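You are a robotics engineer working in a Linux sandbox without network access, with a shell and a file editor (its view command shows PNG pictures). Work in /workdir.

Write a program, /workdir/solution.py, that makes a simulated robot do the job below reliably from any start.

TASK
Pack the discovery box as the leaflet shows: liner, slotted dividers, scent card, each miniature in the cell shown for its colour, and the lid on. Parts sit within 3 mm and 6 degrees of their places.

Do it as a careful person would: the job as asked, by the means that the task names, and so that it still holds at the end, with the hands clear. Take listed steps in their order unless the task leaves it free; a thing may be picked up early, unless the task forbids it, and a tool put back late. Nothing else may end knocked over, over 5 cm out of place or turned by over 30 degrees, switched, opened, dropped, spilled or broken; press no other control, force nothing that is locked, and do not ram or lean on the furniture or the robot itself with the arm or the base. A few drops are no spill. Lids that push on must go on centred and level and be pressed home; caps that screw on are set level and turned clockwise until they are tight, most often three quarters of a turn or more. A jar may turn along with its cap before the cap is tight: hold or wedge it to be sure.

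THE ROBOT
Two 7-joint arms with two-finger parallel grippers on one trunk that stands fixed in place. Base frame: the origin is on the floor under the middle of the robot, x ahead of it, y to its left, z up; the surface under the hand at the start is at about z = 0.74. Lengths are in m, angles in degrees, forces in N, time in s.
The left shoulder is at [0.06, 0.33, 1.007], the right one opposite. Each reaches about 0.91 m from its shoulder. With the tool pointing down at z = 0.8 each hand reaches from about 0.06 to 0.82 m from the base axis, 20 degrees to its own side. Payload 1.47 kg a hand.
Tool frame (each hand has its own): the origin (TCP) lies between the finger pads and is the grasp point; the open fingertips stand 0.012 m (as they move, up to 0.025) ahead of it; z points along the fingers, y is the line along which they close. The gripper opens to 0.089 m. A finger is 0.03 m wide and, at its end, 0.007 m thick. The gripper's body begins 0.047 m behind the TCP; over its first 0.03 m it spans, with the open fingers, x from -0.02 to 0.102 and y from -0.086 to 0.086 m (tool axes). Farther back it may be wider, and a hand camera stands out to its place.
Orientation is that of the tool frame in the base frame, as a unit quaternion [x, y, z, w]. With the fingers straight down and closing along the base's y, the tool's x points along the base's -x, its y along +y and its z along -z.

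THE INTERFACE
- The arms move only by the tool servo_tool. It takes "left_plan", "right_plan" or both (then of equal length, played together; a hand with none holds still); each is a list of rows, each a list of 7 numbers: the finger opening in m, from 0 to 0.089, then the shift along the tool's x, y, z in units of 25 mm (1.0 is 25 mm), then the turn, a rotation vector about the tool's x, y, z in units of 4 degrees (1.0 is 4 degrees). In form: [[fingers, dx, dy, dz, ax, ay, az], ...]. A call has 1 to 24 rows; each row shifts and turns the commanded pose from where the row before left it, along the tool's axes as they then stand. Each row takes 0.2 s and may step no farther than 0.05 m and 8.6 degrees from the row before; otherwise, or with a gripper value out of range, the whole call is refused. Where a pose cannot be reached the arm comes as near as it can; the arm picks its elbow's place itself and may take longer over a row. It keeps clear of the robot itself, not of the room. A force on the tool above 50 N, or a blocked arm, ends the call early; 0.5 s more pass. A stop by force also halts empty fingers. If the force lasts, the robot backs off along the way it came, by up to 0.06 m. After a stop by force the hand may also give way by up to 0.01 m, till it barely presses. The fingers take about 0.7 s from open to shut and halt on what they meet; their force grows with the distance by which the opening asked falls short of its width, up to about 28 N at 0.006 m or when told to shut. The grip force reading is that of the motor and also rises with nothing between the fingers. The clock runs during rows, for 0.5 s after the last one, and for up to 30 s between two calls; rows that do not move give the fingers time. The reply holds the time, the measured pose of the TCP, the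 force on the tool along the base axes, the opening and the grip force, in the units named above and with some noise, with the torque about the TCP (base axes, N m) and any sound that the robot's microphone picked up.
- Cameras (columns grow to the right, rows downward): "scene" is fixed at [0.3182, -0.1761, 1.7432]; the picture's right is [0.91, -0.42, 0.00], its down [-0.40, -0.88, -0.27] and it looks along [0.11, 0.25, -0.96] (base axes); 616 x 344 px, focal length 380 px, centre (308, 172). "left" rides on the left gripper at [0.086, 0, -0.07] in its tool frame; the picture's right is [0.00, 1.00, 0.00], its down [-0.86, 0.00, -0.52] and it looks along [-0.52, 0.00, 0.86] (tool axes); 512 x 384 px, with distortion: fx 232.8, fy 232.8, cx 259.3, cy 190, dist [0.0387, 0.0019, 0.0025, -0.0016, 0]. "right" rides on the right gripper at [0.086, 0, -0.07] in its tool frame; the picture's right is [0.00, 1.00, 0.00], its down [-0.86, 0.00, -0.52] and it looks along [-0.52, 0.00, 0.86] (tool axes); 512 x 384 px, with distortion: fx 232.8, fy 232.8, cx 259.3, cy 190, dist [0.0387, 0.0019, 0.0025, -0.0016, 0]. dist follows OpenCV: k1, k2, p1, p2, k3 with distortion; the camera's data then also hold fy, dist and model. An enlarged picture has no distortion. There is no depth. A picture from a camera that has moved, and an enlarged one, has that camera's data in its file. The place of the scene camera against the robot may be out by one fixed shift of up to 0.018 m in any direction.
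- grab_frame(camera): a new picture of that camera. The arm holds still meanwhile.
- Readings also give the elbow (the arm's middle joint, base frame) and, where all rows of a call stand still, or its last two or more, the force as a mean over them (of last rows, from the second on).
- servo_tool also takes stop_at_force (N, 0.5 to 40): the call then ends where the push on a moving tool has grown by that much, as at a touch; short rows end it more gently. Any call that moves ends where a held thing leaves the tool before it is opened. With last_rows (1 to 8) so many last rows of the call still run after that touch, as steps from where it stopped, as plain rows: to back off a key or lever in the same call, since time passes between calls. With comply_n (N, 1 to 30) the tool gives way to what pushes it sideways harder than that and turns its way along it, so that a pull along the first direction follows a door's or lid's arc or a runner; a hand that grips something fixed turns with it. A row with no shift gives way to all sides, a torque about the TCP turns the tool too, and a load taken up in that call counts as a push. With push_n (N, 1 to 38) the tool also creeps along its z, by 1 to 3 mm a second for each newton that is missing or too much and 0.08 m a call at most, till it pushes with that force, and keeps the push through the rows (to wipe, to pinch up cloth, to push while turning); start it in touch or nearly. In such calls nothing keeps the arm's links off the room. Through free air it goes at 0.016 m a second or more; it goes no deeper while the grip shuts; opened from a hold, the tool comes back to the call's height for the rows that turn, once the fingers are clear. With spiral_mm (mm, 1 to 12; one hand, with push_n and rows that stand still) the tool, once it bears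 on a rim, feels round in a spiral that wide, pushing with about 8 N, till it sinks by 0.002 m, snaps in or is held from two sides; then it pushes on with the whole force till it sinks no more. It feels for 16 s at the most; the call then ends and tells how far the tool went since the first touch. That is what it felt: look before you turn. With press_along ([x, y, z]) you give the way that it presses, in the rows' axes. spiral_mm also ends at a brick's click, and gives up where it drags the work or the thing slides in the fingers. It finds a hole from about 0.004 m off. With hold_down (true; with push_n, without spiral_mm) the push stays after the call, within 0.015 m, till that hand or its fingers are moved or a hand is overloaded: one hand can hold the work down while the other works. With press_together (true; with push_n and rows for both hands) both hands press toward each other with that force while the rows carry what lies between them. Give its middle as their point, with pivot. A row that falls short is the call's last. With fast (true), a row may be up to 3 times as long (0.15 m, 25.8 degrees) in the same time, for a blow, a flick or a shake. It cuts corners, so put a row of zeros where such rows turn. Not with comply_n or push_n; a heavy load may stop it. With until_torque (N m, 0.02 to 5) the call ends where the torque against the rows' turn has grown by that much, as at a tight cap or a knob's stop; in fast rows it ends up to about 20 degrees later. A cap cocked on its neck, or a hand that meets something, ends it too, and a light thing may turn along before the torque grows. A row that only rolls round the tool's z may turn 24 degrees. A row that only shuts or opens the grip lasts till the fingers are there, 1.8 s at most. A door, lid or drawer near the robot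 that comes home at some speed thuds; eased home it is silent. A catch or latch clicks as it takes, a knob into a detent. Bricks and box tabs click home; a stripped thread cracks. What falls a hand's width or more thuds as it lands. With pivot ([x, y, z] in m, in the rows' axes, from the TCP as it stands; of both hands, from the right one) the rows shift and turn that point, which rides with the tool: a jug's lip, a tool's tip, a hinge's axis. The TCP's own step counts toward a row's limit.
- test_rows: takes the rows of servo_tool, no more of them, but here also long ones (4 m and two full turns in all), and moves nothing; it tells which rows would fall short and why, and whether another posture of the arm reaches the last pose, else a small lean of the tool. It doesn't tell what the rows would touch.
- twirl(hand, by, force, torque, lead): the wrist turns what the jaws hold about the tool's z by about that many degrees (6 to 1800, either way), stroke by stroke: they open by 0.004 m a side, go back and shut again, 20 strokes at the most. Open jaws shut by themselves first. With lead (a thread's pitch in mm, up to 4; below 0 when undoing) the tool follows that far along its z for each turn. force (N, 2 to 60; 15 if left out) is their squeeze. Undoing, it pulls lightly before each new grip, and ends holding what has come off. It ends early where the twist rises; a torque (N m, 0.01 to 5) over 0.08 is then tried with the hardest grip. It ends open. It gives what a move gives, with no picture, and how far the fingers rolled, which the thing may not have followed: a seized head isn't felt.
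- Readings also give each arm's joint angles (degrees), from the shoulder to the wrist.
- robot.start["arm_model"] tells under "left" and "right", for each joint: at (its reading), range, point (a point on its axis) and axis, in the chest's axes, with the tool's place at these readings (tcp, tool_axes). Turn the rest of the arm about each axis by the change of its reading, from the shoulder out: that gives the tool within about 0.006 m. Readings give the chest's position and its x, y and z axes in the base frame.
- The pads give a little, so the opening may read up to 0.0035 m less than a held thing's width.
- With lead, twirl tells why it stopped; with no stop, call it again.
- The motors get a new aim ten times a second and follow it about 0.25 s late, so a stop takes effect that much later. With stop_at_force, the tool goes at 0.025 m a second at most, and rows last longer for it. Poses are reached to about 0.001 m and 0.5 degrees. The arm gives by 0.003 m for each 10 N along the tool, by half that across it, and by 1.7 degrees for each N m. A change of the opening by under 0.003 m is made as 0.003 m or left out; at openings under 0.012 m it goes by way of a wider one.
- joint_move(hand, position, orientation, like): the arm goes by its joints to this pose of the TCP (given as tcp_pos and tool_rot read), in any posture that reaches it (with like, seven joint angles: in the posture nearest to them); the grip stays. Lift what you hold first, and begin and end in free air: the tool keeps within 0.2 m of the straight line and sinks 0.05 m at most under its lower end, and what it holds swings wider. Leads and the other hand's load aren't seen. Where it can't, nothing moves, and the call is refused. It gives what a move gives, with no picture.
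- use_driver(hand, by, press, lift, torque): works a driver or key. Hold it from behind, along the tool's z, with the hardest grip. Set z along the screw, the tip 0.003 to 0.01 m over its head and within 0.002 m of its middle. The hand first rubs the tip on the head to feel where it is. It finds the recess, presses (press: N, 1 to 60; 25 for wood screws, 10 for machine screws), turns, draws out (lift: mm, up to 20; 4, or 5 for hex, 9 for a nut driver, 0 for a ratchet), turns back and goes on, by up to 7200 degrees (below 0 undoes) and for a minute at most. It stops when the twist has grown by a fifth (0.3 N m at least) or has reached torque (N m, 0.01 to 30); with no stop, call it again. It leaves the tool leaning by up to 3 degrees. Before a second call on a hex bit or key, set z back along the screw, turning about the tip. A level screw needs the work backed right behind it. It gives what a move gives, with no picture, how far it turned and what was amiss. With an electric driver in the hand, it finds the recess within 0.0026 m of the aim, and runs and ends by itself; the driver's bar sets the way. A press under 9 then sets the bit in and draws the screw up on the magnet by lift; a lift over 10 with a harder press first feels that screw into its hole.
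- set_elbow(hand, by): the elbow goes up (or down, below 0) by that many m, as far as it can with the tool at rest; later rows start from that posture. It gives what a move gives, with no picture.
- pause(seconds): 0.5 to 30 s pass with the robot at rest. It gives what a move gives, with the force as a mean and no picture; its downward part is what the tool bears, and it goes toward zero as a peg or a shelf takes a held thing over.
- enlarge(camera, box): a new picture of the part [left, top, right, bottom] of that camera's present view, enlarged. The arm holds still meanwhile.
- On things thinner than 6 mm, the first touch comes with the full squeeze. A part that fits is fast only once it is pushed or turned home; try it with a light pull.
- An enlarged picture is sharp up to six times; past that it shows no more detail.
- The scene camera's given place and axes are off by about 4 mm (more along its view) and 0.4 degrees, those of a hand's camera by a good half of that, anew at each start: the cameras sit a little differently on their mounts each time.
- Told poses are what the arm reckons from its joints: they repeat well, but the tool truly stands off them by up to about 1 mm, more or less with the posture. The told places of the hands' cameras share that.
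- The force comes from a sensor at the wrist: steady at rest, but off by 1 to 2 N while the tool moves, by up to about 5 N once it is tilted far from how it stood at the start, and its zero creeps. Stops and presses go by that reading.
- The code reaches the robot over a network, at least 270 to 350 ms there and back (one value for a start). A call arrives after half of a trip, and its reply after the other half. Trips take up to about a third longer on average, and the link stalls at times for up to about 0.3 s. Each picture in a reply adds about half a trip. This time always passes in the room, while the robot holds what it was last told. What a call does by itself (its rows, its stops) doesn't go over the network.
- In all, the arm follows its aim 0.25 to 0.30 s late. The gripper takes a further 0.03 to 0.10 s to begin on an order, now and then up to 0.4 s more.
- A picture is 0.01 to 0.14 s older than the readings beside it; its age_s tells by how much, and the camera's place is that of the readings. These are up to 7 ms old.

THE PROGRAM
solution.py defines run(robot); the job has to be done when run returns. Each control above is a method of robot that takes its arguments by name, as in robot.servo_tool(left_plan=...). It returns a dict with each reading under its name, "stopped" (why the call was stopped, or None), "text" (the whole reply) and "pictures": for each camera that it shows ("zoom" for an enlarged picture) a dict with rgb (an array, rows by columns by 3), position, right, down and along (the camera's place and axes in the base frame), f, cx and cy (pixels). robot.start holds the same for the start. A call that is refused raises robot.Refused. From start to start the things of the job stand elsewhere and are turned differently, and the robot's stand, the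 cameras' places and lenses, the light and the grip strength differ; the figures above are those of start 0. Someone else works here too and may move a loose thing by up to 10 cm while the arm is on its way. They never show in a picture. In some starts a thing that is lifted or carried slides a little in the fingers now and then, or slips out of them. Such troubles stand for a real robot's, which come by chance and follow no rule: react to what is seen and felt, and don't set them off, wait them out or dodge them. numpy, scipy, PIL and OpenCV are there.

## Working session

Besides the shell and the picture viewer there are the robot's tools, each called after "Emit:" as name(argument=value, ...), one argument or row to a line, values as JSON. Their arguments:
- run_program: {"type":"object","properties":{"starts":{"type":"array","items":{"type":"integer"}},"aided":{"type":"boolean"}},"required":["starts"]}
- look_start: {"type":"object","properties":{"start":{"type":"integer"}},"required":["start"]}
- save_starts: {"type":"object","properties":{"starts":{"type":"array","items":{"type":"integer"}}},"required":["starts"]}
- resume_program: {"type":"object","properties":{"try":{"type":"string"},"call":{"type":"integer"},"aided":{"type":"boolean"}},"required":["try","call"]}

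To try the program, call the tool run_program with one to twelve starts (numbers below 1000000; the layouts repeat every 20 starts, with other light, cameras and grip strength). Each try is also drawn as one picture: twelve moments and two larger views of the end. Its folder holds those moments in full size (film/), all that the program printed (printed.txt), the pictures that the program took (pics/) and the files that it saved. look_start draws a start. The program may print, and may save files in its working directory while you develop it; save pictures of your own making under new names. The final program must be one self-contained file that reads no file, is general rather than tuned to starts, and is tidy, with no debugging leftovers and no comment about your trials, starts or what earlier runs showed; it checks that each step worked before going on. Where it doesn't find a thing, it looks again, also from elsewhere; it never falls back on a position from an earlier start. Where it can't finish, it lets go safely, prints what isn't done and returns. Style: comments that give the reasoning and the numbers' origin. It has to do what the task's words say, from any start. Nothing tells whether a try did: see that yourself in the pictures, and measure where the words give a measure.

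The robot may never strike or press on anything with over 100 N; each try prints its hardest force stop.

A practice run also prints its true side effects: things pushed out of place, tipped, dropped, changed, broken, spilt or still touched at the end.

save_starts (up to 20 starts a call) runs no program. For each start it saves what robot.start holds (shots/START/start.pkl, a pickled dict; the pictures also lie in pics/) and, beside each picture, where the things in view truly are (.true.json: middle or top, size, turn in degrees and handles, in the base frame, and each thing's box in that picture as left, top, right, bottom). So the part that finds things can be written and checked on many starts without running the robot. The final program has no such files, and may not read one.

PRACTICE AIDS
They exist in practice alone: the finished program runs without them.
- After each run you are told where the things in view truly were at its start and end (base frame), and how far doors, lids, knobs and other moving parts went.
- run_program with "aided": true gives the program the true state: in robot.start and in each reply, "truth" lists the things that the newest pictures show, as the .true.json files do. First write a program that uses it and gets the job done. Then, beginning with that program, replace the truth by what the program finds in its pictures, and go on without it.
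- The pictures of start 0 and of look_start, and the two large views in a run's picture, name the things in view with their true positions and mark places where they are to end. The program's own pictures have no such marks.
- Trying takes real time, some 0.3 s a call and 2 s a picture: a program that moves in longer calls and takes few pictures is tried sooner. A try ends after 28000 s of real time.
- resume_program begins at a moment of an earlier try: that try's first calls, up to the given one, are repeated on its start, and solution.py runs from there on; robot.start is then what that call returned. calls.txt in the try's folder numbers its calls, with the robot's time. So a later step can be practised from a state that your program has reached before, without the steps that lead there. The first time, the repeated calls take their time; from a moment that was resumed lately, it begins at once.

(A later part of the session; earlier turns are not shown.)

```bash
cd /workdir && ls && wc -l src/*.py && cat build.sh && cat src/a_geom.py src/b_shapes.py
```

```text
__pycache__
build.sh
dev.py
e_left.npy
e_right.npy
exp1.py
exp2.py
lib0.py
m1.py
m2.py
m3.py
meas.py
mont.py
mt.py
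old
pics
runs
shots
solution.py
src
start0
sv
t1.py
t10.py
t11.py
t2.py
t3.py
t4.py
t5.py
t6.py
t7.py
t8.py
t9.py
tools.py
v
  115 src/a_geom.py
  381 src/b_shapes.py
  325 src/c_vision.py
  216 src/d_arm.py
   79 src/dev_hooks.py
  486 src/e_job.py
 1602 total
#!/bin/bash
cd /workdir
if [ "$1" = final ]; then cat src/[a-z]_*.py > solution.py; else cat src/[a-z]_*.py src/dev_hooks.py $1 > solution.py; fi
python3 -m py_compile solution.py && wc -l solution.py
import itertools
from functools import cache, cached_property

import cv2
import numpy as np
from scipy import ndimage, optimize
from scipy.spatial.transform import Rotation

# All lengths are mm and all angles degrees; metres appear only at the robot's interface.
TABLE = 740.0
X, Y, Z = np.eye(3)


class Trouble(Exception):
    """A step did not work; whoever catches it looks again and retries."""


class Dropped(Trouble):
    """What a hand held has left it."""


class Short(Trouble):
    """A hand did not get where it was sent."""


class Lost(Trouble):
    """Trying again will not help."""


# ---------------------------------------------------------------- poses (4 x 4 matrices)

def pose(position=(0, 0, 0), turn=(0, 0, 0)):
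    """A pose from a position and a rotation vector."""
    T = np.eye(4)
    T[:3, :3] = Rotation.from_rotvec(np.radians(turn)).as_matrix()
    T[:3, 3] = position
    return T


def upright(x=0.0, y=0.0, z=0.0, yaw=0.0):
    return pose((x, y, z), (0, 0, yaw))


def tool_down(position, yaw, lean=0.0):
    """Fingers down and the camera on the side that `yaw` points away from. With `lean` the
    fingers swing toward the camera's side, which brings the camera over them."""
    return upright(*position, yaw) @ pose(turn=(0, 180 + lean, 0))


def finger_tip(gap):
    """How far the fingertips stand ahead of the TCP; the fingers swing on links."""
    return np.interp(gap, (0, 20, 50, 89), (24.4, 25.1, 22.5, 12))


def raised(T, height):
    return upright(z=height) @ T


def inverse(T):
    return np.linalg.inv(T)


def apply(T, points):
    return np.asarray(points, float) @ T[:3, :3].T + T[:3, 3]


def turn_of(T):
    return np.degrees(Rotation.from_matrix(T[:3, :3]).as_rotvec())


def difference(A, B):
    """How far apart two poses are, as (mm, degrees)."""
    D = inverse(A) @ B
    return np.linalg.norm(D[:3, 3]), np.linalg.norm(turn_of(D))


def yaw_of(T):
    """Heading of a thing or a tool, read from its y axis, which a lean leaves level."""
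    return np.degrees(np.arctan2(-T[0, 1], T[1, 1]))


def tilt_of(T):
    return np.degrees(np.arccos(np.clip(T[2, 2], -1, 1)))


def wrap(angle):
    return (angle + 180) % 360 - 180


def unit(v):
    return v / np.maximum(np.linalg.norm(v, axis=-1, keepdims=True), 1e-9)


def block(x, y, z):
    """A solid block from its three (low, high) ranges."""
    return np.sort(np.array([x, y, z], float), axis=1).T


def corners_of(solid, margin=0.0):
    return np.array(list(itertools.product(*zip(solid[0] - margin, solid[1] + margin))))


def hidden(points, eye, solids):
    """Which points have one of the (pose, block) solids between them and the eye."""
    out = np.zeros(len(points), bool)
    for T, (low, high) in solids:
        into = inverse(T)
        p = apply(into, points)
        ray = apply(into, eye) - p
        ray[np.abs(ray) < 1e-9] = 1e-9
        a, b = (low - p) / ray, (high - p) / ray
        enter, leave = np.minimum(a, b).max(1), np.maximum(a, b).min(1)
        out |= (leave > np.maximum(enter, 0.002)) & (enter < 1)
    return out

# ---------------------------------------------------------------- the parts of the kit
# Their sizes were measured by fitting these outlines to close-ups from several sides.

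def edge(start, end, inward, channel, sign=1, radius=0.0, step=2.5):
    """Sample points along an edge. `inward` points to the part's side of it, where the picture's
    `channel` is higher (sign 1), lower (-1) or just different (0). With a radius, the line is the
    axis of a rounding, whose outline depends on the view."""
    start, end = np.array(start, float), np.array(end, float)
    count = max(1, round(np.linalg.norm(end - start) / step))
    along = unit(end - start)
    return [(*(start + (end - start) * (i + 0.5) / count), *along, *inward,
             CHANNELS.index(channel), sign, radius) for i in range(count)]


def placed(T, outline, eye):
    """The edges of outline(eye) for something that stands at T."""
    R = T[:3, :3]
    return [(*apply(T, e[:3]), *R @ e[3:6], *R @ e[6:9], *e[9:])
            for e in outline(apply(inverse(T), eye))]


def four_sides(eye, one_side):
    """The edges of one_side(k, eye), which describes side k as if it faced +y, on all sides."""
    return [e for k in range(4)
            for e in placed(upright(yaw=90 * k), lambda local: one_side(k, local), eye)]


def walls(outer, inner, height):
    """Four walls from the outer and inner (x low, x high, y low, y high)."""
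    return [block((outer[0], inner[0]), outer[2:], (0, height)),
            block((inner[1], outer[1]), outer[2:], (0, height)),
            block(outer[:2], (outer[2], inner[2]), (0, height)),
            block(outer[:2], (inner[3], outer[3]), (0, height))]


def square_ring(inner, outer):
    return lambda x, y: (np.maximum(abs(x), abs(y)) >= inner) & (np.maximum(abs(x), abs(y)) < outer)


def round_ring(inner, outer):
    return lambda x, y: (np.hypot(x, y) >= inner) & (np.hypot(x, y) < outer)


def strips(x_from, x_to, y_middles, half_width):
    """Strips along x, on both sides of the y axis."""
    return lambda x, y: ((abs(x) >= x_from) & (abs(x) < x_to)
                         & np.any([abs(y - middle) < half_width for middle in y_middles], 0))


class Shape:
    """A kind of part, with its origin under its middle.

    extent        the block that holds it
    solids        blocks that hide what lies behind them
    outline(eye)  the edges that show from `eye`, for measuring its pose
    pattern       (weight, colours, height, region) terms by which it is spotted on the table
    grips(lean)   tool poses that hold it; the fingers then read `width`"""

    turns = range(0, 90, 4)  # headings at which the pattern is tried
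    guesses = (0, 90)  # further turns that only the outline can tell apart
    symmetry = 2  # in how many headings it looks and fits the same
    spread = (2, 2, 1.2, 1, 1, 2)  # of a spotted pose; it may stand on the edge of the 2 mm mat
    leans = (0,)
    mouth = 40.0  # how far above home its foot meets the seat: the liner's height
    peek = (0, 0, 0)  # where it hovers, in the tool's axes, while it and its seat are measured
    wide = False  # so wide that it hides its seat when it is right over it
    stop_short = 0.0

    @property
    def bulk(self):
        """The blocks that a hand must keep out of."""
        return self.solids

    def span(self, grip):
        """What the fingers read when they hold it by this grip."""
        return self.width

    def pinch(self, tips, yaw, lean=0.0):
        """The tool pose that has the middle of the fingertips at `tips`."""
        return tool_down(tips, yaw, lean) @ pose((0, 0, -finger_tip(self.width)))


class Box(Shape):
    half, height, wall, floor = (58.5, 61.4), 30.0, 3.0, 3.5
    extent = block((-58.5, 58.5), (-61.4, 61.4), (0, 30))
    solids = walls((-57.5, 57.5, -60.4, 60.4), (-55.8, 55.8, -58.7, 58.7), 29)
    pattern = [(0.6, "maroon", 18, square_ring(45, 58)), (0.4, "maroon", 18, square_ring(0, 30)),
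               (-0.7, "maroon", 18, square_ring(66, 76)), (-1, "gold", 40, square_ring(0, 20))]

    def outline(self, eye):
        def side(k, eye):
            out, r = self.half[1 - k % 2], 1.0
            top, inner = self.height - r, out - self.wall
            if eye[1] > out:
                return edge((-52, out - r, r), (52, out - r, r), Z, "maroon", radius=r)
            return (edge((-54, out - r, top), (54, out - r, top), -Y - Z, "maroon", radius=r)
                    + edge((-50, inner, self.floor), (50, inner, self.floor), Y, "any", 0, step=5))
        return four_sides(eye, side)


class Liner(Shape):
    """Origin under the middle of the nine cells; the card's pocket is on the +y side."""
    height, inner, groove_end, pitch, width = 40.0, 48.5, 51.5, 33.0, 6.0
    pocket = (54.2, 57.5)
    offset = 2.9  # from the cells' middle to the middle of the outer walls
    extent = block((-54.5, 54.5), (-54.5, 60.3), (0, 40))
    solids = walls((-54.2, 54.2, -54.2, 60), (-48.8, 48.8, -48.8, 48.8), 39.7)
    pattern = [(1.2, "white", 41, square_ring(50, 55)), (-0.7, "white", 41, square_ring(0, 35)),
               (-0.5, "white", 41, square_ring(62, 70))]
    guesses, symmetry = (0, 90, 180, 270), 1
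    mouth, peek, wide = Box.height - Box.floor, (-40, 0, 0), True

    def outline(self, eye):
        top, inner = self.height, self.inner

        def side(k, eye):
            edges = []
            for a, b in ((-46, -20), (-13, 13), (20, 46)):
                edges += edge((a, inner, top), (b, inner, top), Y, "light")
            for x in (-self.pitch / 2, self.pitch / 2):
                edges += edge((x - 1, self.groove_end, top), (x + 1, self.groove_end, top), Y, "light")
                if eye[1] < 0 and abs(eye[0] - x) < -0.6 * eye[1]:
                    for s in (-1, 1):
                        edges += edge((x + 1.4 * s, inner, 5), (x + 1.4 * s, inner, 34), s * X,
                                      "light", step=5)
            if k == 0:
                for y, inward in zip(self.pocket, (-Y, Y)):
                    edges += edge((-46, y, top), (46, y, top), inward, "light")
            return edges
        return four_sides(eye, side)

    def grips(self, lean):
        """By the middle of a plain wall, 11 deep: the liner stands 13 out of the box."""
        return [upright(yaw=wall) @ self.pinch((0, -self.groove_end, self.height - 11), yaw)
                for wall in (-90, 0, 90) for yaw in (0, 180)]


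class Plate(Shape):
    """A divider or the card, standing on edge along x."""
    depth = 10.0  # of the grip

    def __init__(self, length, width, height, colour, channel, stop_short=0, peek=(0, 0, 0)):
        self.length, self.width, self.height = length, width, height
        self.colour, self.channel, self.stop_short, self.peek = colour, channel, stop_short, peek
        self.extent = block((-length / 2, length / 2), (-width / 2, width / 2), (0, height))
        self.solids = [self.extent + [[0.3], [-0.3]]]

    def outline(self, eye):
        low, high = self.extent
        middle = (low + high) / 2
        edges = []
        for axis in range(3):
            i, j = [k for k in range(3) if k != axis]
            for si, sj in itertools.product((0, 1), repeat=2):
                start = middle.copy()
                start[i], start[j] = self.extent[si, i], self.extent[sj, j]
                outward, end = np.sign(start - middle), start.copy()
                facing = ((eye - start) * outward > 0).sum()
                if axis != 1 and facing == 1:
                    start[axis], end[axis] = low[axis] + 1.5, high[axis] - 1.5
                    edges += edge(start, end, -outward, self.channel, step=1.5)
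                elif axis == 1 and facing and abs(eye[1]) < 15:
                    # Seen edge-on, only these short edges tell where it ends, so they count often.
                    start[1], end[1] = -0.1, 0.1
                    look = (self.channel, 1) if facing == 1 else ("any", 0)
                    edges += 12 * edge(start, end, -outward, *look)
        return [e for e in edges if abs(abs(e[0]) - Liner.pitch / 2) > 3.5]

    def grips(self, lean):
        return [self.pinch((0, 0, self.height - self.depth), yaw) for yaw in (0, 180)]


BLACK_DIVIDER = Plate(102, 2, 36, "black", "black")
# Its fingers do not fit between the black dividers, so it is let go 9 above home.
YELLOW_DIVIDER = Plate(102, 2, 36, "gold", "yellow", stop_short=9)
# It would not show against the white wall that it goes into, so it is measured beside it.
CARD = Plate(85, 1, 58, "white", "light", peek=(0, 20, 0))


class Rack(Shape):
    """A wooden block on a wooden table: it is known by the plates that still stand in it."""
    extent = block((-63, 63), (-78, 78), (0, 22))
    slots = (-60, -30, 0, 30, 60)
    turns, guesses, symmetry = range(0, 360, 4), (0,), 1

    def __init__(self, stock):
        self.stock = stock

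    @property
    def plates(self):
        return [(thing.shape, thing.local) for thing in self.stock
                if getattr(thing.carrier, "shape", None) is self]

    @property
    def solids(self):
        return [self.extent] + [plate.extent + T[:3, 3] + [[0.3], [-0.3]] for plate, T in self.plates]

    @property
    def bulk(self):
        return [self.extent]

    @property
    def pattern(self):
        filled = {T[1, 3]: plate.colour for plate, T in self.plates}
        terms = []
        for y in self.slots:
            colour, height = (filled[y], 35) if y in filled else ("black", 22)
            terms += [(0.4, colour, height, strips(0, 48, [y], 2)),
                      (-0.3, colour, height, strips(58, 66, [y], 4)),
                      (-0.15, colour, height, strips(0, 48, [y - 15, y + 15], 2))]
        return terms

    def outline(self, eye):
        return [e for plate, T in self.plates for e in placed(T, plate.outline, eye)]


class Miniature(Shape):
    """A clear glass block with a coloured core, a label on each side and a round cap."""
    half, middle, height, width, cap_top = 14.5, 18.0, 56.0, 15.2, 7.1
    extent = block((-14.5, 14.5), (-14.5, 14.5), (0, 56))
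    solids = [block((-9, 9), (-9, 9), (3, 30)), block((-4.9, 4.9), (-4.9, 4.9), (33, 55.5))]
    bulk = [block((-14.5, 14.5), (-14.5, 14.5), (0, 36)), block((-7.6, 7.6), (-7.6, 7.6), (36, 56))]
    beads = [(17, 12.5), (22, 12.5), (44, 7.5), (49.5, 7.5)]  # height and radius of what is coloured
    lying = pose((-middle, 0, half), (0, 90, 0))  # from the spot under its middle, cap toward +x
    turns, guesses, symmetry = (0,), range(0, 90, 15), 4
    spread = (1.5, 1.5, 1, 2, 2, 5)
    leans = (0, 10, 20, 33, 48)

    def __init__(self, colour):
        self.colour = colour
        self.pattern = [(0.5, colour, 54, round_ring(0, 6)), (0.5, colour, 32, round_ring(0, 11)),
                        (-2, colour, 32, round_ring(26, 36))]

    def outline(self, eye):
        def side(k, eye):
            edges = []
            if abs(eye[1]) < 25 and eye[2] > 36:  # the rounded top edges of the core and the glass
                edges += edge((-7, 9, 31.3), (7, 9, 31.3), -Y - Z, "any", 0, radius=3, step=1)
                edges += edge((-9, 13, 34.3), (9, 13, 34.3), -Y - Z, "any", 0, radius=1.5, step=2)
            if eye[1] - self.half > 0.2 * np.linalg.norm(eye - self.middle * Z):
                for z, inward in ((12.5, Z), (23.5, -Z)):
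                    edges += edge((-9, 14.7, z), (9, 14.7, z), inward, "light", step=1)
                for s in (-1, 1):
                    edges += edge((10 * s, 14.7, 13), (10 * s, 14.7, 23), -s * X, "light", step=1.5)
            return edges
        edges = four_sides(eye, side)
        for angle in np.radians(np.arange(0, 360, 10)):
            out = np.array([np.cos(angle), np.sin(angle), 0])
            if (out @ eye < 0) == (eye[2] > self.height) or np.hypot(*eye[:2]) < 25:
                point, along = self.cap_top * out + self.height * Z, np.cross(Z, out)
                edges += edge(point - 0.1 * along, point + 0.1 * along, Z - out, "any", 0)
        if np.hypot(*eye[:2]) > abs(eye[2] - self.height):  # from the side, the cap's flanks show
            for s in (-1, 1):
                edges += edge(41 * Z, 54 * Z, s * np.cross(Z, eye), "any", 0, self.width / 2, step=1)
        return edges

    def grips(self, lean):
        """By the cap, 12 deep. Leaning fingers move up and along, so that the lower corner of
        their 30 wide tips still clears the liner's top at 40."""
        slope = np.sin(np.radians(lean))
        return [self.pinch((0, 0, 44 + 4 * slope), yaw, lean) @ pose((12 * slope, 0, 0))
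                for yaw in range(0, 360, 15)]

    def righting_grips(self):
        """By the glass, from 35 degrees off the cap's side. The hand leans 55 degrees to take it
        lying, with the camera on top, and 35 the other way to stand it up."""
        return [self.pinch((0, 0, self.middle - 2), yaw, -35) for yaw in range(0, 360, 90)]

    def side_grips(self):
        """From its side: across the glass, across the cap, or from end to end."""
        grips = []
        for yaw, way in itertools.product(range(0, 360, 90), (-1, 1)):
            grips += [self.pinch((0, 0, self.middle), yaw, way * lean) for lean in (65, 90, 115)]
            grips += [self.pinch((0, 0, self.height - 1), yaw, way * 90),
                      self.pinch((0, 0, self.height / 2), yaw, 90) @ upright(0, 0, 3, way * 90)]
        return [grip @ pose((0, 0, 6)) for grip in grips]

    def span(self, grip):
        if abs(grip[2, 1]) > 0.5:
            return self.height
        return self.width if apply(grip, (0, 0, 24))[2] > 36 else 2 * self.half


class Lid(Shape):
    """Too wide for the fingers, so it is held by its bow, which lies along x."""
    half, height, ribbon, width = Box.half, 40.0, 8.2, 20.0
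    mouth, peek, wide = Liner.height + Box.floor - Box.height, (-50, 0, 0), True
    extent = block((-58.5, 58.5), (-61.4, 61.4), (0, 59))
    solids = [block((-58, 58), (-61, 61), (0.5, 39.5)), block((-37, 37), (-10.5, 10.5), (40, 59))]

    @property
    def pattern(self):
        def ribbons(x, y):
            return square_ring(0, 57)(x, y) & (np.minimum(abs(x), abs(y)) < 7)

        def quarters(x, y):
            return square_ring(0, 57)(x, y) & (np.minimum(abs(x), abs(y)) > 11)
        return [(0.7, "gold", 40, ribbons), (0.3, "maroon", 40, quarters), (-0.7, "gold", 40, quarters)]

    def outline(self, eye):
        def side(k, eye):
            out, top, edges = self.half[1 - k % 2], self.height, []
            for s in (-1, 1):
                ends = (s * 11, out, top), (s * 56, out, top)
                edges += edge(*ends, -Y, "maroon") if eye[1] < out else edge(*ends, -Y, "any", 0)
                edges += edge((s * self.ribbon, 12, top), (s * self.ribbon, out - 2, top), s * X,
                              "maroon")
                if eye[1] > out + 10:
                    edges += edge((s * 11, out, 0), (s * 56, out, 0), Z, "any", 0, step=5)
            return edges
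        return four_sides(eye, side)

    def grips(self, lean):
        return [self.pinch((0, 0, self.height + 2.5), yaw) for yaw in (0, 180)]


class Leaflet(Shape):
    """A board of 420 x 300 that leans back by 30 degrees; the origin is under its lower edge."""
    extent = block((-210, 210), (0, 400), (0, 264))
    solids, bulk = [], [extent]
    board = pose((0, 0, 4), (-30, 0, 0))
    plan = pose((101.6, 0, 45.2))  # the drawing "from above", on the board
    scale = 0.556  # of that drawing
    pattern = [(0.6, "white", 4, strips(0, 205, [10], 10)), (0.2, "wood", 4, strips(0, 205, [-13], 9)),
               (0.2, "wood", 4, strips(218, 238, [5], 15)), (-0.3, "white", 4, strips(0, 205, [-13], 9)),
               (-0.3, "white", 4, strips(218, 238, [0], 10))]
    turns = range(-120, -59, 2)  # it faces the robot

    def drawn(self, x, y):
        """Where the drawing shows the point x, y of the box; it has the card at the top."""
        return apply(self.board @ self.plan, (self.scale * x, 0, self.scale * y))

    def outline(self, eye):
        corners = [self.drawn(sx * Box.half[0], sy * Box.half[1])
                   for sx, sy in ((-1, -1), (1, -1), (1, 1), (-1, 1))]
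        return [e for a, b in zip(corners, corners[1:] + corners[:1])
                for e in edge(a, b, self.drawn(0, 0) - (a + b) / 2, "light", -1)]


class Thing:
    """A part whose pose is kept relative to what carries it: the table (None), another part or
    an arm."""

    def __init__(self, name, shape, T=None, carrier=None):
        self.name, self.shape, self.local, self.carrier = name, shape, T, carrier

    @property
    def pose(self):
        return self.local if self.carrier is None else self.carrier.pose @ self.local

    @pose.setter
    def pose(self, T):
        self.local = T if self.carrier is None else inverse(self.carrier.pose) @ T

    def ride_on(self, carrier):
        T = self.pose
        self.carrier = carrier
        self.pose = T

    def solids(self):
        return [(self.pose, solid) for solid in self.shape.solids]

    def distance(self, points):
        """How near the nearest of the points comes to it; negative inside."""
        local = apply(inverse(self.pose), points)
        return min(np.maximum(low - local, local - high).max(1).min() for low, high in self.shape.bulk)

    @property
    def middle(self):
        return apply(self.pose, self.shape.extent.mean(0))

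    def corners(self, margin=0.0):
        return apply(self.pose, corners_of(self.shape.extent, margin))

    def inset(self, points):
        """How far inside its footprint the points are; negative outside."""
        flat = apply(inverse(self.pose), points)[..., :2]
        low, high = self.shape.extent[:, :2]
        return np.minimum(flat - low, high - flat).min(-1)
```

```bash
cd /workdir && cat src/c_vision.py
```

```text
# ---------------------------------------------------------------- pictures and outline fitting

# Mixes of R, G, B, of which the best counts. "maroon" and "yellow" are near zero on wood, so
# shadows barely show in them. "black" is for dark grey against wood, white or maroon.
CHANNEL_MIX = {"light": [(0, 0.3, 0.7)], "maroon": [(1, -1.3, 0)], "yellow": [(0.5, 0.5, -1.6)],
               "black": [(-0.8, -0.2, 0), (-1, 1, 0)]}
CHANNELS = [*CHANNEL_MIX, "any"]

# Hue, half its range, and the ranges of saturation and of brightness (wood is 1), as measured
# in pictures balanced on the table's wood. The first nine are the miniatures' colours.
COLOURS = {
    "red": (2, 10, 0.42, 2, 0.62, 9), "orange": (24, 8, 0.52, 2, 0.7, 9),
    "yellow": (45, 8, 0.52, 2, 0.7, 9), "green": (112, 28, 0.24, 2, 0.4, 9),
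    "teal": (180, 22, 0.26, 2, 0.45, 9), "blue": (228, 18, 0.3, 2, 0.45, 9),
    "purple": (272, 24, 0.24, 2, 0.4, 9), "pink": (337, 16, 0.2, 0.5, 0.78, 9),
    "white": (0, 360, -1, 0.17, 0.8, 9),
    "maroon": (352, 18, 0.17, 2, 0.2, 0.95), "gold": (40, 10, 0.52, 2, 0.3, 9),
    "black": (0, 360, -1, 2, -1, 0.42), "wood": (35, 10, 0.22, 0.5, 0.55, 9),
    "mat": (0, 360, -1, 0.15, 0.35, 0.75)}
SCENTS = list(COLOURS)[:9]
WOOD = np.array([1, 0.85, 0.64])  # its colour where paper comes out neutral


def wood_in(rgb):
    """The colour that the table's wood has in a wide picture, or None if it shows too little."""
    hue, saturation, value = cv2.split(cv2.cvtColor(rgb.astype(np.float32) / 255, cv2.COLOR_RGB2HSV))
    wooden = (abs(hue - 40) < 13) & (abs(saturation - 0.4) < 0.15) & (value > 0.3)
    return np.median(rgb[wooden], 0) if wooden.mean() > 0.05 else None


class View:
    """A picture without distortion, with the pose of its camera and the solids that are known
    to stand in the way."""

    def __init__(self, picture, mount_error=np.eye(4), solids=(), wood=180 * WOOD):
        self.rgb = picture["rgb"]
        self.focal = np.array([picture["f"], picture.get("fy", picture["f"])], float)
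        self.centre = np.array([picture["cx"], picture["cy"]], float)
        if picture.get("dist") is not None:
            K = np.array([[self.focal[0], 0, self.centre[0]], [0, self.focal[1], self.centre[1]],
                          [0, 0, 1]])
            self.rgb = cv2.undistort(self.rgb, K, np.array(picture["dist"], float))
        axes = np.column_stack([picture[k] for k in ("right", "down", "along")])
        self.told = pose(1000 * np.array(picture["position"]),
                         np.degrees(Rotation.from_matrix(axes).as_rotvec()))
        self.pose = self.told @ mount_error
        self.solids, self.wood = list(solids), wood
        self.smooth = cv2.GaussianBlur(self.rgb.astype(np.float32), (0, 0), 0.6)
        self.image = self.smooth * (180 / max(float(np.percentile(self.smooth.max(2), 85)), 20))

    @property
    def eye(self):
        return self.pose[:3, 3]

    def project(self, points):
        c = apply(inverse(self.pose), points)
        return c[..., :2] / np.maximum(c[..., 2:], 1) * self.focal + self.centre

    def inside(self, pixels, margin=0):
        size = np.array(self.rgb.shape[1::-1])
        return np.all((pixels >= margin) & (pixels <= size - 1 - margin), axis=-1)

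    def sample(self, image, points):
        """The image's values at an array (rows x columns x 3) of points."""
        return cv2.remap(image, self.project(points).astype(np.float32), None, cv2.INTER_LINEAR)

    @cached_property
    def open(self):
        """1 where the picture shows the room rather than the hand or what it holds."""
        height, width = self.rgb.shape[:2]
        pixels = np.dstack(np.meshgrid(np.arange(0, width, 4), np.arange(0, height, 4)))
        rays = np.dstack([(pixels - self.centre) / self.focal, np.ones(pixels.shape[:2])])
        free = ~hidden(apply(self.pose, 400 * rays.reshape(-1, 3)), self.eye, self.solids)
        free = cv2.resize(free.reshape(rays.shape[:2]).astype(np.float32), (width, height))
        return cv2.erode(free * self.rgb.any(2), np.ones((7, 7)))

    @cached_property
    def hsv(self):
        return cv2.cvtColor((self.smooth * WOOD / self.wood).astype(np.float32), cv2.COLOR_RGB2HSV)


def likeness(hsv, colour):
    """From 0 to 1, how well pixels have a colour; the borders of its ranges are soft."""
    middle, reach, palest, deepest, darkest, lightest = COLOURS[colour]
    hue, saturation, value = np.moveaxis(hsv, -1, 0)
    margins = [(reach - abs(wrap(hue - middle))) / 4, (saturation - palest) / 0.08,
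               (deepest - saturation) / 0.08, (value - darkest) / 0.1, (lightest - value) / 0.1]
    return np.clip(np.minimum.reduce(margins) + 0.5, 0, 1).astype(np.float32)


class TableMap:
    """Views laid over each other on a level grid, to spot things by their colour patterns."""
    cell = 2.0

    def __init__(self, views, low, high):
        self.views, self.layers = views, {}
        x, y = np.meshgrid(*(np.arange(a, b, self.cell) for a, b in zip(low, high)))
        self.points = np.dstack([x, y, np.full(x.shape, TABLE)])

    def layer(self, colour, height):
        """In what share of the views the points at this height have the colour."""
        if (colour, height) not in self.layers:
            points, total, seen = self.points + height * Z, 0, 0
            for view in self.views:
                # Glare pales what is seen from straight above, and flat views smear it.
                slope = np.linalg.norm((points - view.eye)[..., :2], axis=2) / (view.eye[2] - TABLE)
                weight = np.interp(slope, (0.1, 0.3, 1, 1.5), (0.3, 1, 1, 0))
                weight *= view.sample(view.open, points)
                total += weight * view.sample(likeness(view.hsv, colour), points)
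                seen += weight
            self.layers[colour, height] = (total / np.maximum(seen, 0.2)).astype(np.float32)
        return self.layers[colour, height]

    def spot(self, shape, allowed, turns):
        """The pose where the shape's pattern fits best, and its score: about 1 for a clear find."""
        reach = np.ceil((np.abs(shape.extent[:, 0]).max() * 1.2 + 35) / self.cell)
        x, y = np.meshgrid(*2 * [np.arange(-reach, reach + 1) * self.cell])
        best = (None, -np.inf)
        for yaw in turns:
            cos, sin = np.cos(np.radians(yaw)), np.sin(np.radians(yaw))
            kernels = {}
            for weight, colour, height, region in shape.pattern:
                mask = region(cos * x + sin * y, cos * y - sin * x)
                kernels[colour, height] = kernels.get((colour, height), 0) + weight * mask / mask.sum()
            score = sum(cv2.filter2D(self.layer(*key), -1, kernel) for key, kernel in kernels.items())
            score[~allowed] = -np.inf
            cell = np.unravel_index(score.argmax(), score.shape)
            if score[cell] > best[1]:
                best = (upright(*self.points[cell], yaw), score[cell])
        return best


class Edges:
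    """The visible edge samples of a shape at pose T in one view, and the contrast that the
    picture shows across each of them, up to `reach` mm to either side."""

    def __init__(self, view, shape, T, reach):
        table = np.array(shape.outline(apply(inverse(T), view.eye))).reshape(-1, 12)
        points = apply(T, table[:, :3])
        along, inward = table[:, 3:6] @ T[:3, :3].T, table[:, 6:9] @ T[:3, :3].T
        across = unit(np.cross(along, points - view.eye))
        across *= np.where(np.sum(across * inward, 1) < 0, -1, 1)[:, None]
        points -= across * table[:, 11:]
        solids = view.solids + [(T, solid) for solid in shape.solids]
        keep = view.inside(view.project(points), 4) & ~hidden(points, view.eye, solids)
        self.points, self.across, table = points[keep], across[keep], table[keep]
        self.view, self.count = view, int(keep.sum())
        if not self.count:
            return
        self.pixel = np.median(apply(inverse(view.pose), self.points)[:, 2]) / view.focal[0]
        self.step = self.pixel / 2
        half = int(reach / self.step) + 4
        self.offsets = np.arange(-half + 1, half) * self.step
        line = self.points[:, None] + np.outer(np.arange(-half, half + 1), self.step)[None] \
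            * self.across[:, None]
        profile = sum(view.sample(view.image, line + k * self.pixel * along[keep][:, None])
                      for k in (-1.5, 0, 1.5)) / 3
        slope = profile[:, 2:] - profile[:, :-2]
        self.contrast = np.linalg.norm(slope, axis=2) / 1.7
        for index, mixes in enumerate(CHANNEL_MIX.values()):
            rows = table[:, 9] == index
            self.contrast[rows] = (slope[rows] @ np.transpose(mixes)).max(2) * table[rows, 10:11]

    def rates(self, pivot):
        """How far each sample moves across its edge per mm and degree of motion about `pivot`."""
        turn = np.radians(np.cross(self.points - pivot[:3, 3], self.across))
        return np.hstack([self.across @ pivot[:3, :3], turn @ pivot[:3, :3]])

    def votes(self, blur):
        """Contrast squashed to 0..1, so that no strong stray edge outvotes several true ones."""
        strength = np.maximum(self.contrast, 0)
        votes = ndimage.maximum_filter1d(strength / (strength + 8), 1 + 2 * int(blur / self.step), 1)
        return ndimage.gaussian_filter1d(votes, max(0.5 * blur / self.step, 0.5), 1)

    def nearest(self, reach):
        """Offset to each sample's best edge, and whether it stands out from the grain."""
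        c = self.contrast
        peak = np.zeros(c.shape, bool)
        peak[:, 1:-1] = (c[:, 1:-1] >= c[:, 2:]) & (c[:, 1:-1] > c[:, :-2]) & (c[:, 1:-1] > 2.5)
        merit = peak * np.sqrt(np.abs(c)) * np.exp(-(self.offsets / reach) ** 2)
        j = np.clip(merit.argmax(1), 1, c.shape[1] - 2)
        rows = np.arange(self.count)
        left, top, right = c[rows, j - 1], c[rows, j], c[rows, j + 1]
        fine = np.clip(0.5 * (left - right) / np.minimum(left - 2 * top + right, -1e-6), -1, 1)
        return self.offsets[j] + fine * self.step, peak[rows, j]


class Fit:
    """A fitted pose; `matched` is the share of the outline that lies on edges in the pictures."""

    def __init__(self, T, matched=0.0, count=0):
        self.pose, self.matched, self.count = T, matched, count
        self.merit = matched * count / (count + 20)  # a few samples match too easily


def moved_about(pivot, motion):
    return pivot @ pose(motion[:3], motion[3:]) @ inverse(pivot)


def search_grid(views, shape, T, pivot, spread):
    """The best start for a fit, from a grid over the three least certain freedoms."""
    seen = [e for e in (Edges(view, shape, T, 0) for view in views) if e.count]
    if not seen:
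        return T
    lever = np.percentile(np.abs(np.vstack([e.rates(pivot) for e in seen])), 85, axis=0)
    span = 2.5 * spread * lever
    blur = max(span.max() / 10, 0.4)
    axes = [np.zeros(1)] * 6
    for k in np.argsort(-span)[:3]:
        axes[k] = np.linspace(-2.5, 2.5, 1 + 2 * int(np.ceil(1.5 * span[k] / blur))) * spread[k]
    grid = np.array(list(itertools.product(*axes)))
    score = np.zeros(len(grid))
    for edges in (Edges(e.view, shape, T, 2.5 * span.max() + 1) for e in seen):
        votes = edges.votes(blur)
        for rates, row in zip(edges.rates(pivot), votes):
            score += np.interp(grid @ rates, edges.offsets, row, left=0, right=0)
    score *= 1 - 0.01 * np.sum((grid / spread) ** 2, 1)
    return moved_about(pivot, grid[score.argmax()]) @ T


def refine(views, shape, T, guess, spread, pivot, mount_spread=None):
    """Pull the outline from T onto the nearest edges, with ever shorter reach. With mount_spread
    the views' common camera mount is corrected too."""
    sigma = spread if mount_spread is None else np.r_[spread, mount_spread]
    for reach in (2.0, 1.4, 1.0, 0.7, 0.5, 0.5):
        rates, offsets, scales, count = [], [], [], 0
        for view in views:
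            scale = max(reach, 2 * np.linalg.norm(T[:3, 3] - view.eye) / view.focal[0])
            edges = Edges(view, shape, T, 1.5 * scale)
            count += edges.count
            if edges.count:
                offset, found = edges.nearest(scale)
                J = edges.rates(pivot)
                if mount_spread is not None:
                    J = np.hstack([J, -edges.rates(view.pose)])
                rates.append(J[found])
                offsets.append(offset[found])
                scales.append(np.full(found.sum(), scale))
        if count < 8:
            return Fit(guess)
        J, offset, scale = np.vstack(rates), np.concatenate(offsets), np.concatenate(scales)
        so_far = inverse(pivot) @ T @ inverse(guess) @ pivot
        state = np.r_[so_far[:3, 3], turn_of(so_far)]
        if mount_spread is not None:
            mount = inverse(views[0].told) @ views[0].pose
            state = np.r_[state, mount[:3, 3], turn_of(mount)]
        motion = np.zeros(len(sigma))
        for _ in range(4):
            # Neighbouring samples err together, so each counts as good to 0.7 only.
            weight = 1 / (0.7 * (1 + (2 * (offset - J @ motion) / scale) ** 2)) ** 2
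            motion = np.linalg.solve(J.T @ (J * weight[:, None]) + np.diag(sigma ** -2.0),
                                     J.T @ (weight * offset) - state / sigma ** 2)
        T = moved_about(pivot, motion[:6]) @ T
        if mount_spread is not None:
            for view in views:
                view.pose = view.pose @ pose(motion[6:9], motion[9:])
    return Fit(T, np.sum(np.abs(offset - J @ motion) < 0.6 * scale) / count, count)


def fit(views, shape, guess, spread, pivot=None, thorough=True):
    """Fit a shape's outline to the views. `spread` is how far (one sigma, in shift and turn about
    `pivot`) the true pose may be from the guess."""
    spread = np.array(spread, float)
    pivot = guess if pivot is None else pivot
    best = refine(views, shape, search_grid(views, shape, guess, pivot, spread), guess, spread, pivot)
    # A rim has two edges, and a side may have caught on the wrong one: shake it loose.
    for shake in np.vstack([np.diag(spread), -np.diag(spread)]) * 2:
        if thorough and best.matched < 0.95:
            other = refine(views, shape, moved_about(pivot, shake) @ best.pose, guess, spread, pivot)
            best = other if other.merit > best.merit + 0.02 else best
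    return best


def fit_turned(views, shape, guesses, spread, pivot=None):
    """The best fit from several guesses."""
    rough = max((fit(views, shape, guess, spread, pivot, thorough=False) for guess in guesses),
                key=lambda result: result.merit)
    return fit(views, shape, rough.pose, spread, pivot)


def colour_blobs(views, colour, points):
    """For a solid grid of points 3 apart, how well the views agree on a small blob of a colour."""
    shares, seen = [], 0
    flat = points.reshape(len(points), -1, 3)
    for view in views:
        open_ = view.sample(view.open, flat)
        shares.append(open_ * view.sample(likeness(view.hsv, colour), flat) + 0.3 * (1 - open_))
        seen += open_
    hull = (np.prod(shares, 0) ** (2 / len(views)) * (seen > 1.5)).reshape(points.shape[:3])
    return ndimage.gaussian_filter(hull, 2.5) - 1.5 * ndimage.gaussian_filter(hull, 8)


def fit_colour(views, shape, middle):
    """The pose, in any attitude, in which the shape's coloured beads best cover the patch of its
    colour near `middle`, and the share of their union that both cover."""
    patches = []
    for view in views:
        mm = np.linalg.norm(middle - view.eye) / view.focal[0]
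        pixels = view.project(middle) + np.dstack(np.meshgrid(*2 * [np.arange(-54, 55, 2)])) / mm
        take = [cv2.remap(image, pixels.astype(np.float32), None, cv2.INTER_LINEAR)
                for image in (likeness(view.hsv, shape.colour), view.open)]
        patches.append((view, pixels, mm, *take))
    heights, radii = np.transpose(shape.beads)

    def misfit(p):
        centres = p[:3] + np.outer(heights - shape.middle, unit(p[3:]))
        both = either = 0
        for view, pixels, mm, colour, open_ in patches:
            gaps = np.linalg.norm(pixels[:, :, None] - view.project(centres), axis=3) * mm - radii
            model = np.clip(0.5 - gaps.min(2) / 4, 0, 1)
            both += np.sum(open_ * np.minimum(model, colour))
            either += np.sum(open_ * np.maximum(model, colour))
        return -both / (either + 1)

    axes = [np.array(axis) for axis in itertools.product((-1, 0, 1), repeat=3) if any(axis)]
    starts = sorted((np.r_[middle, 30 * unit(axis)] for axis in axes), key=misfit)[:4]
    best = min((optimize.minimize(misfit, p, method="Nelder-Mead", options=dict(
        initial_simplex=np.vstack([p, p + 6 * np.eye(6)]), maxfev=300)) for p in starts),
        key=lambda result: result.fun)
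    x, y, z = unit(best.x[3:])
    T = upright(*best.x[:3], np.degrees(np.arctan2(y, x))) @ pose(turn=(0, np.degrees(np.arccos(z)), 0))
    return T @ upright(z=-shape.middle), -best.fun
```

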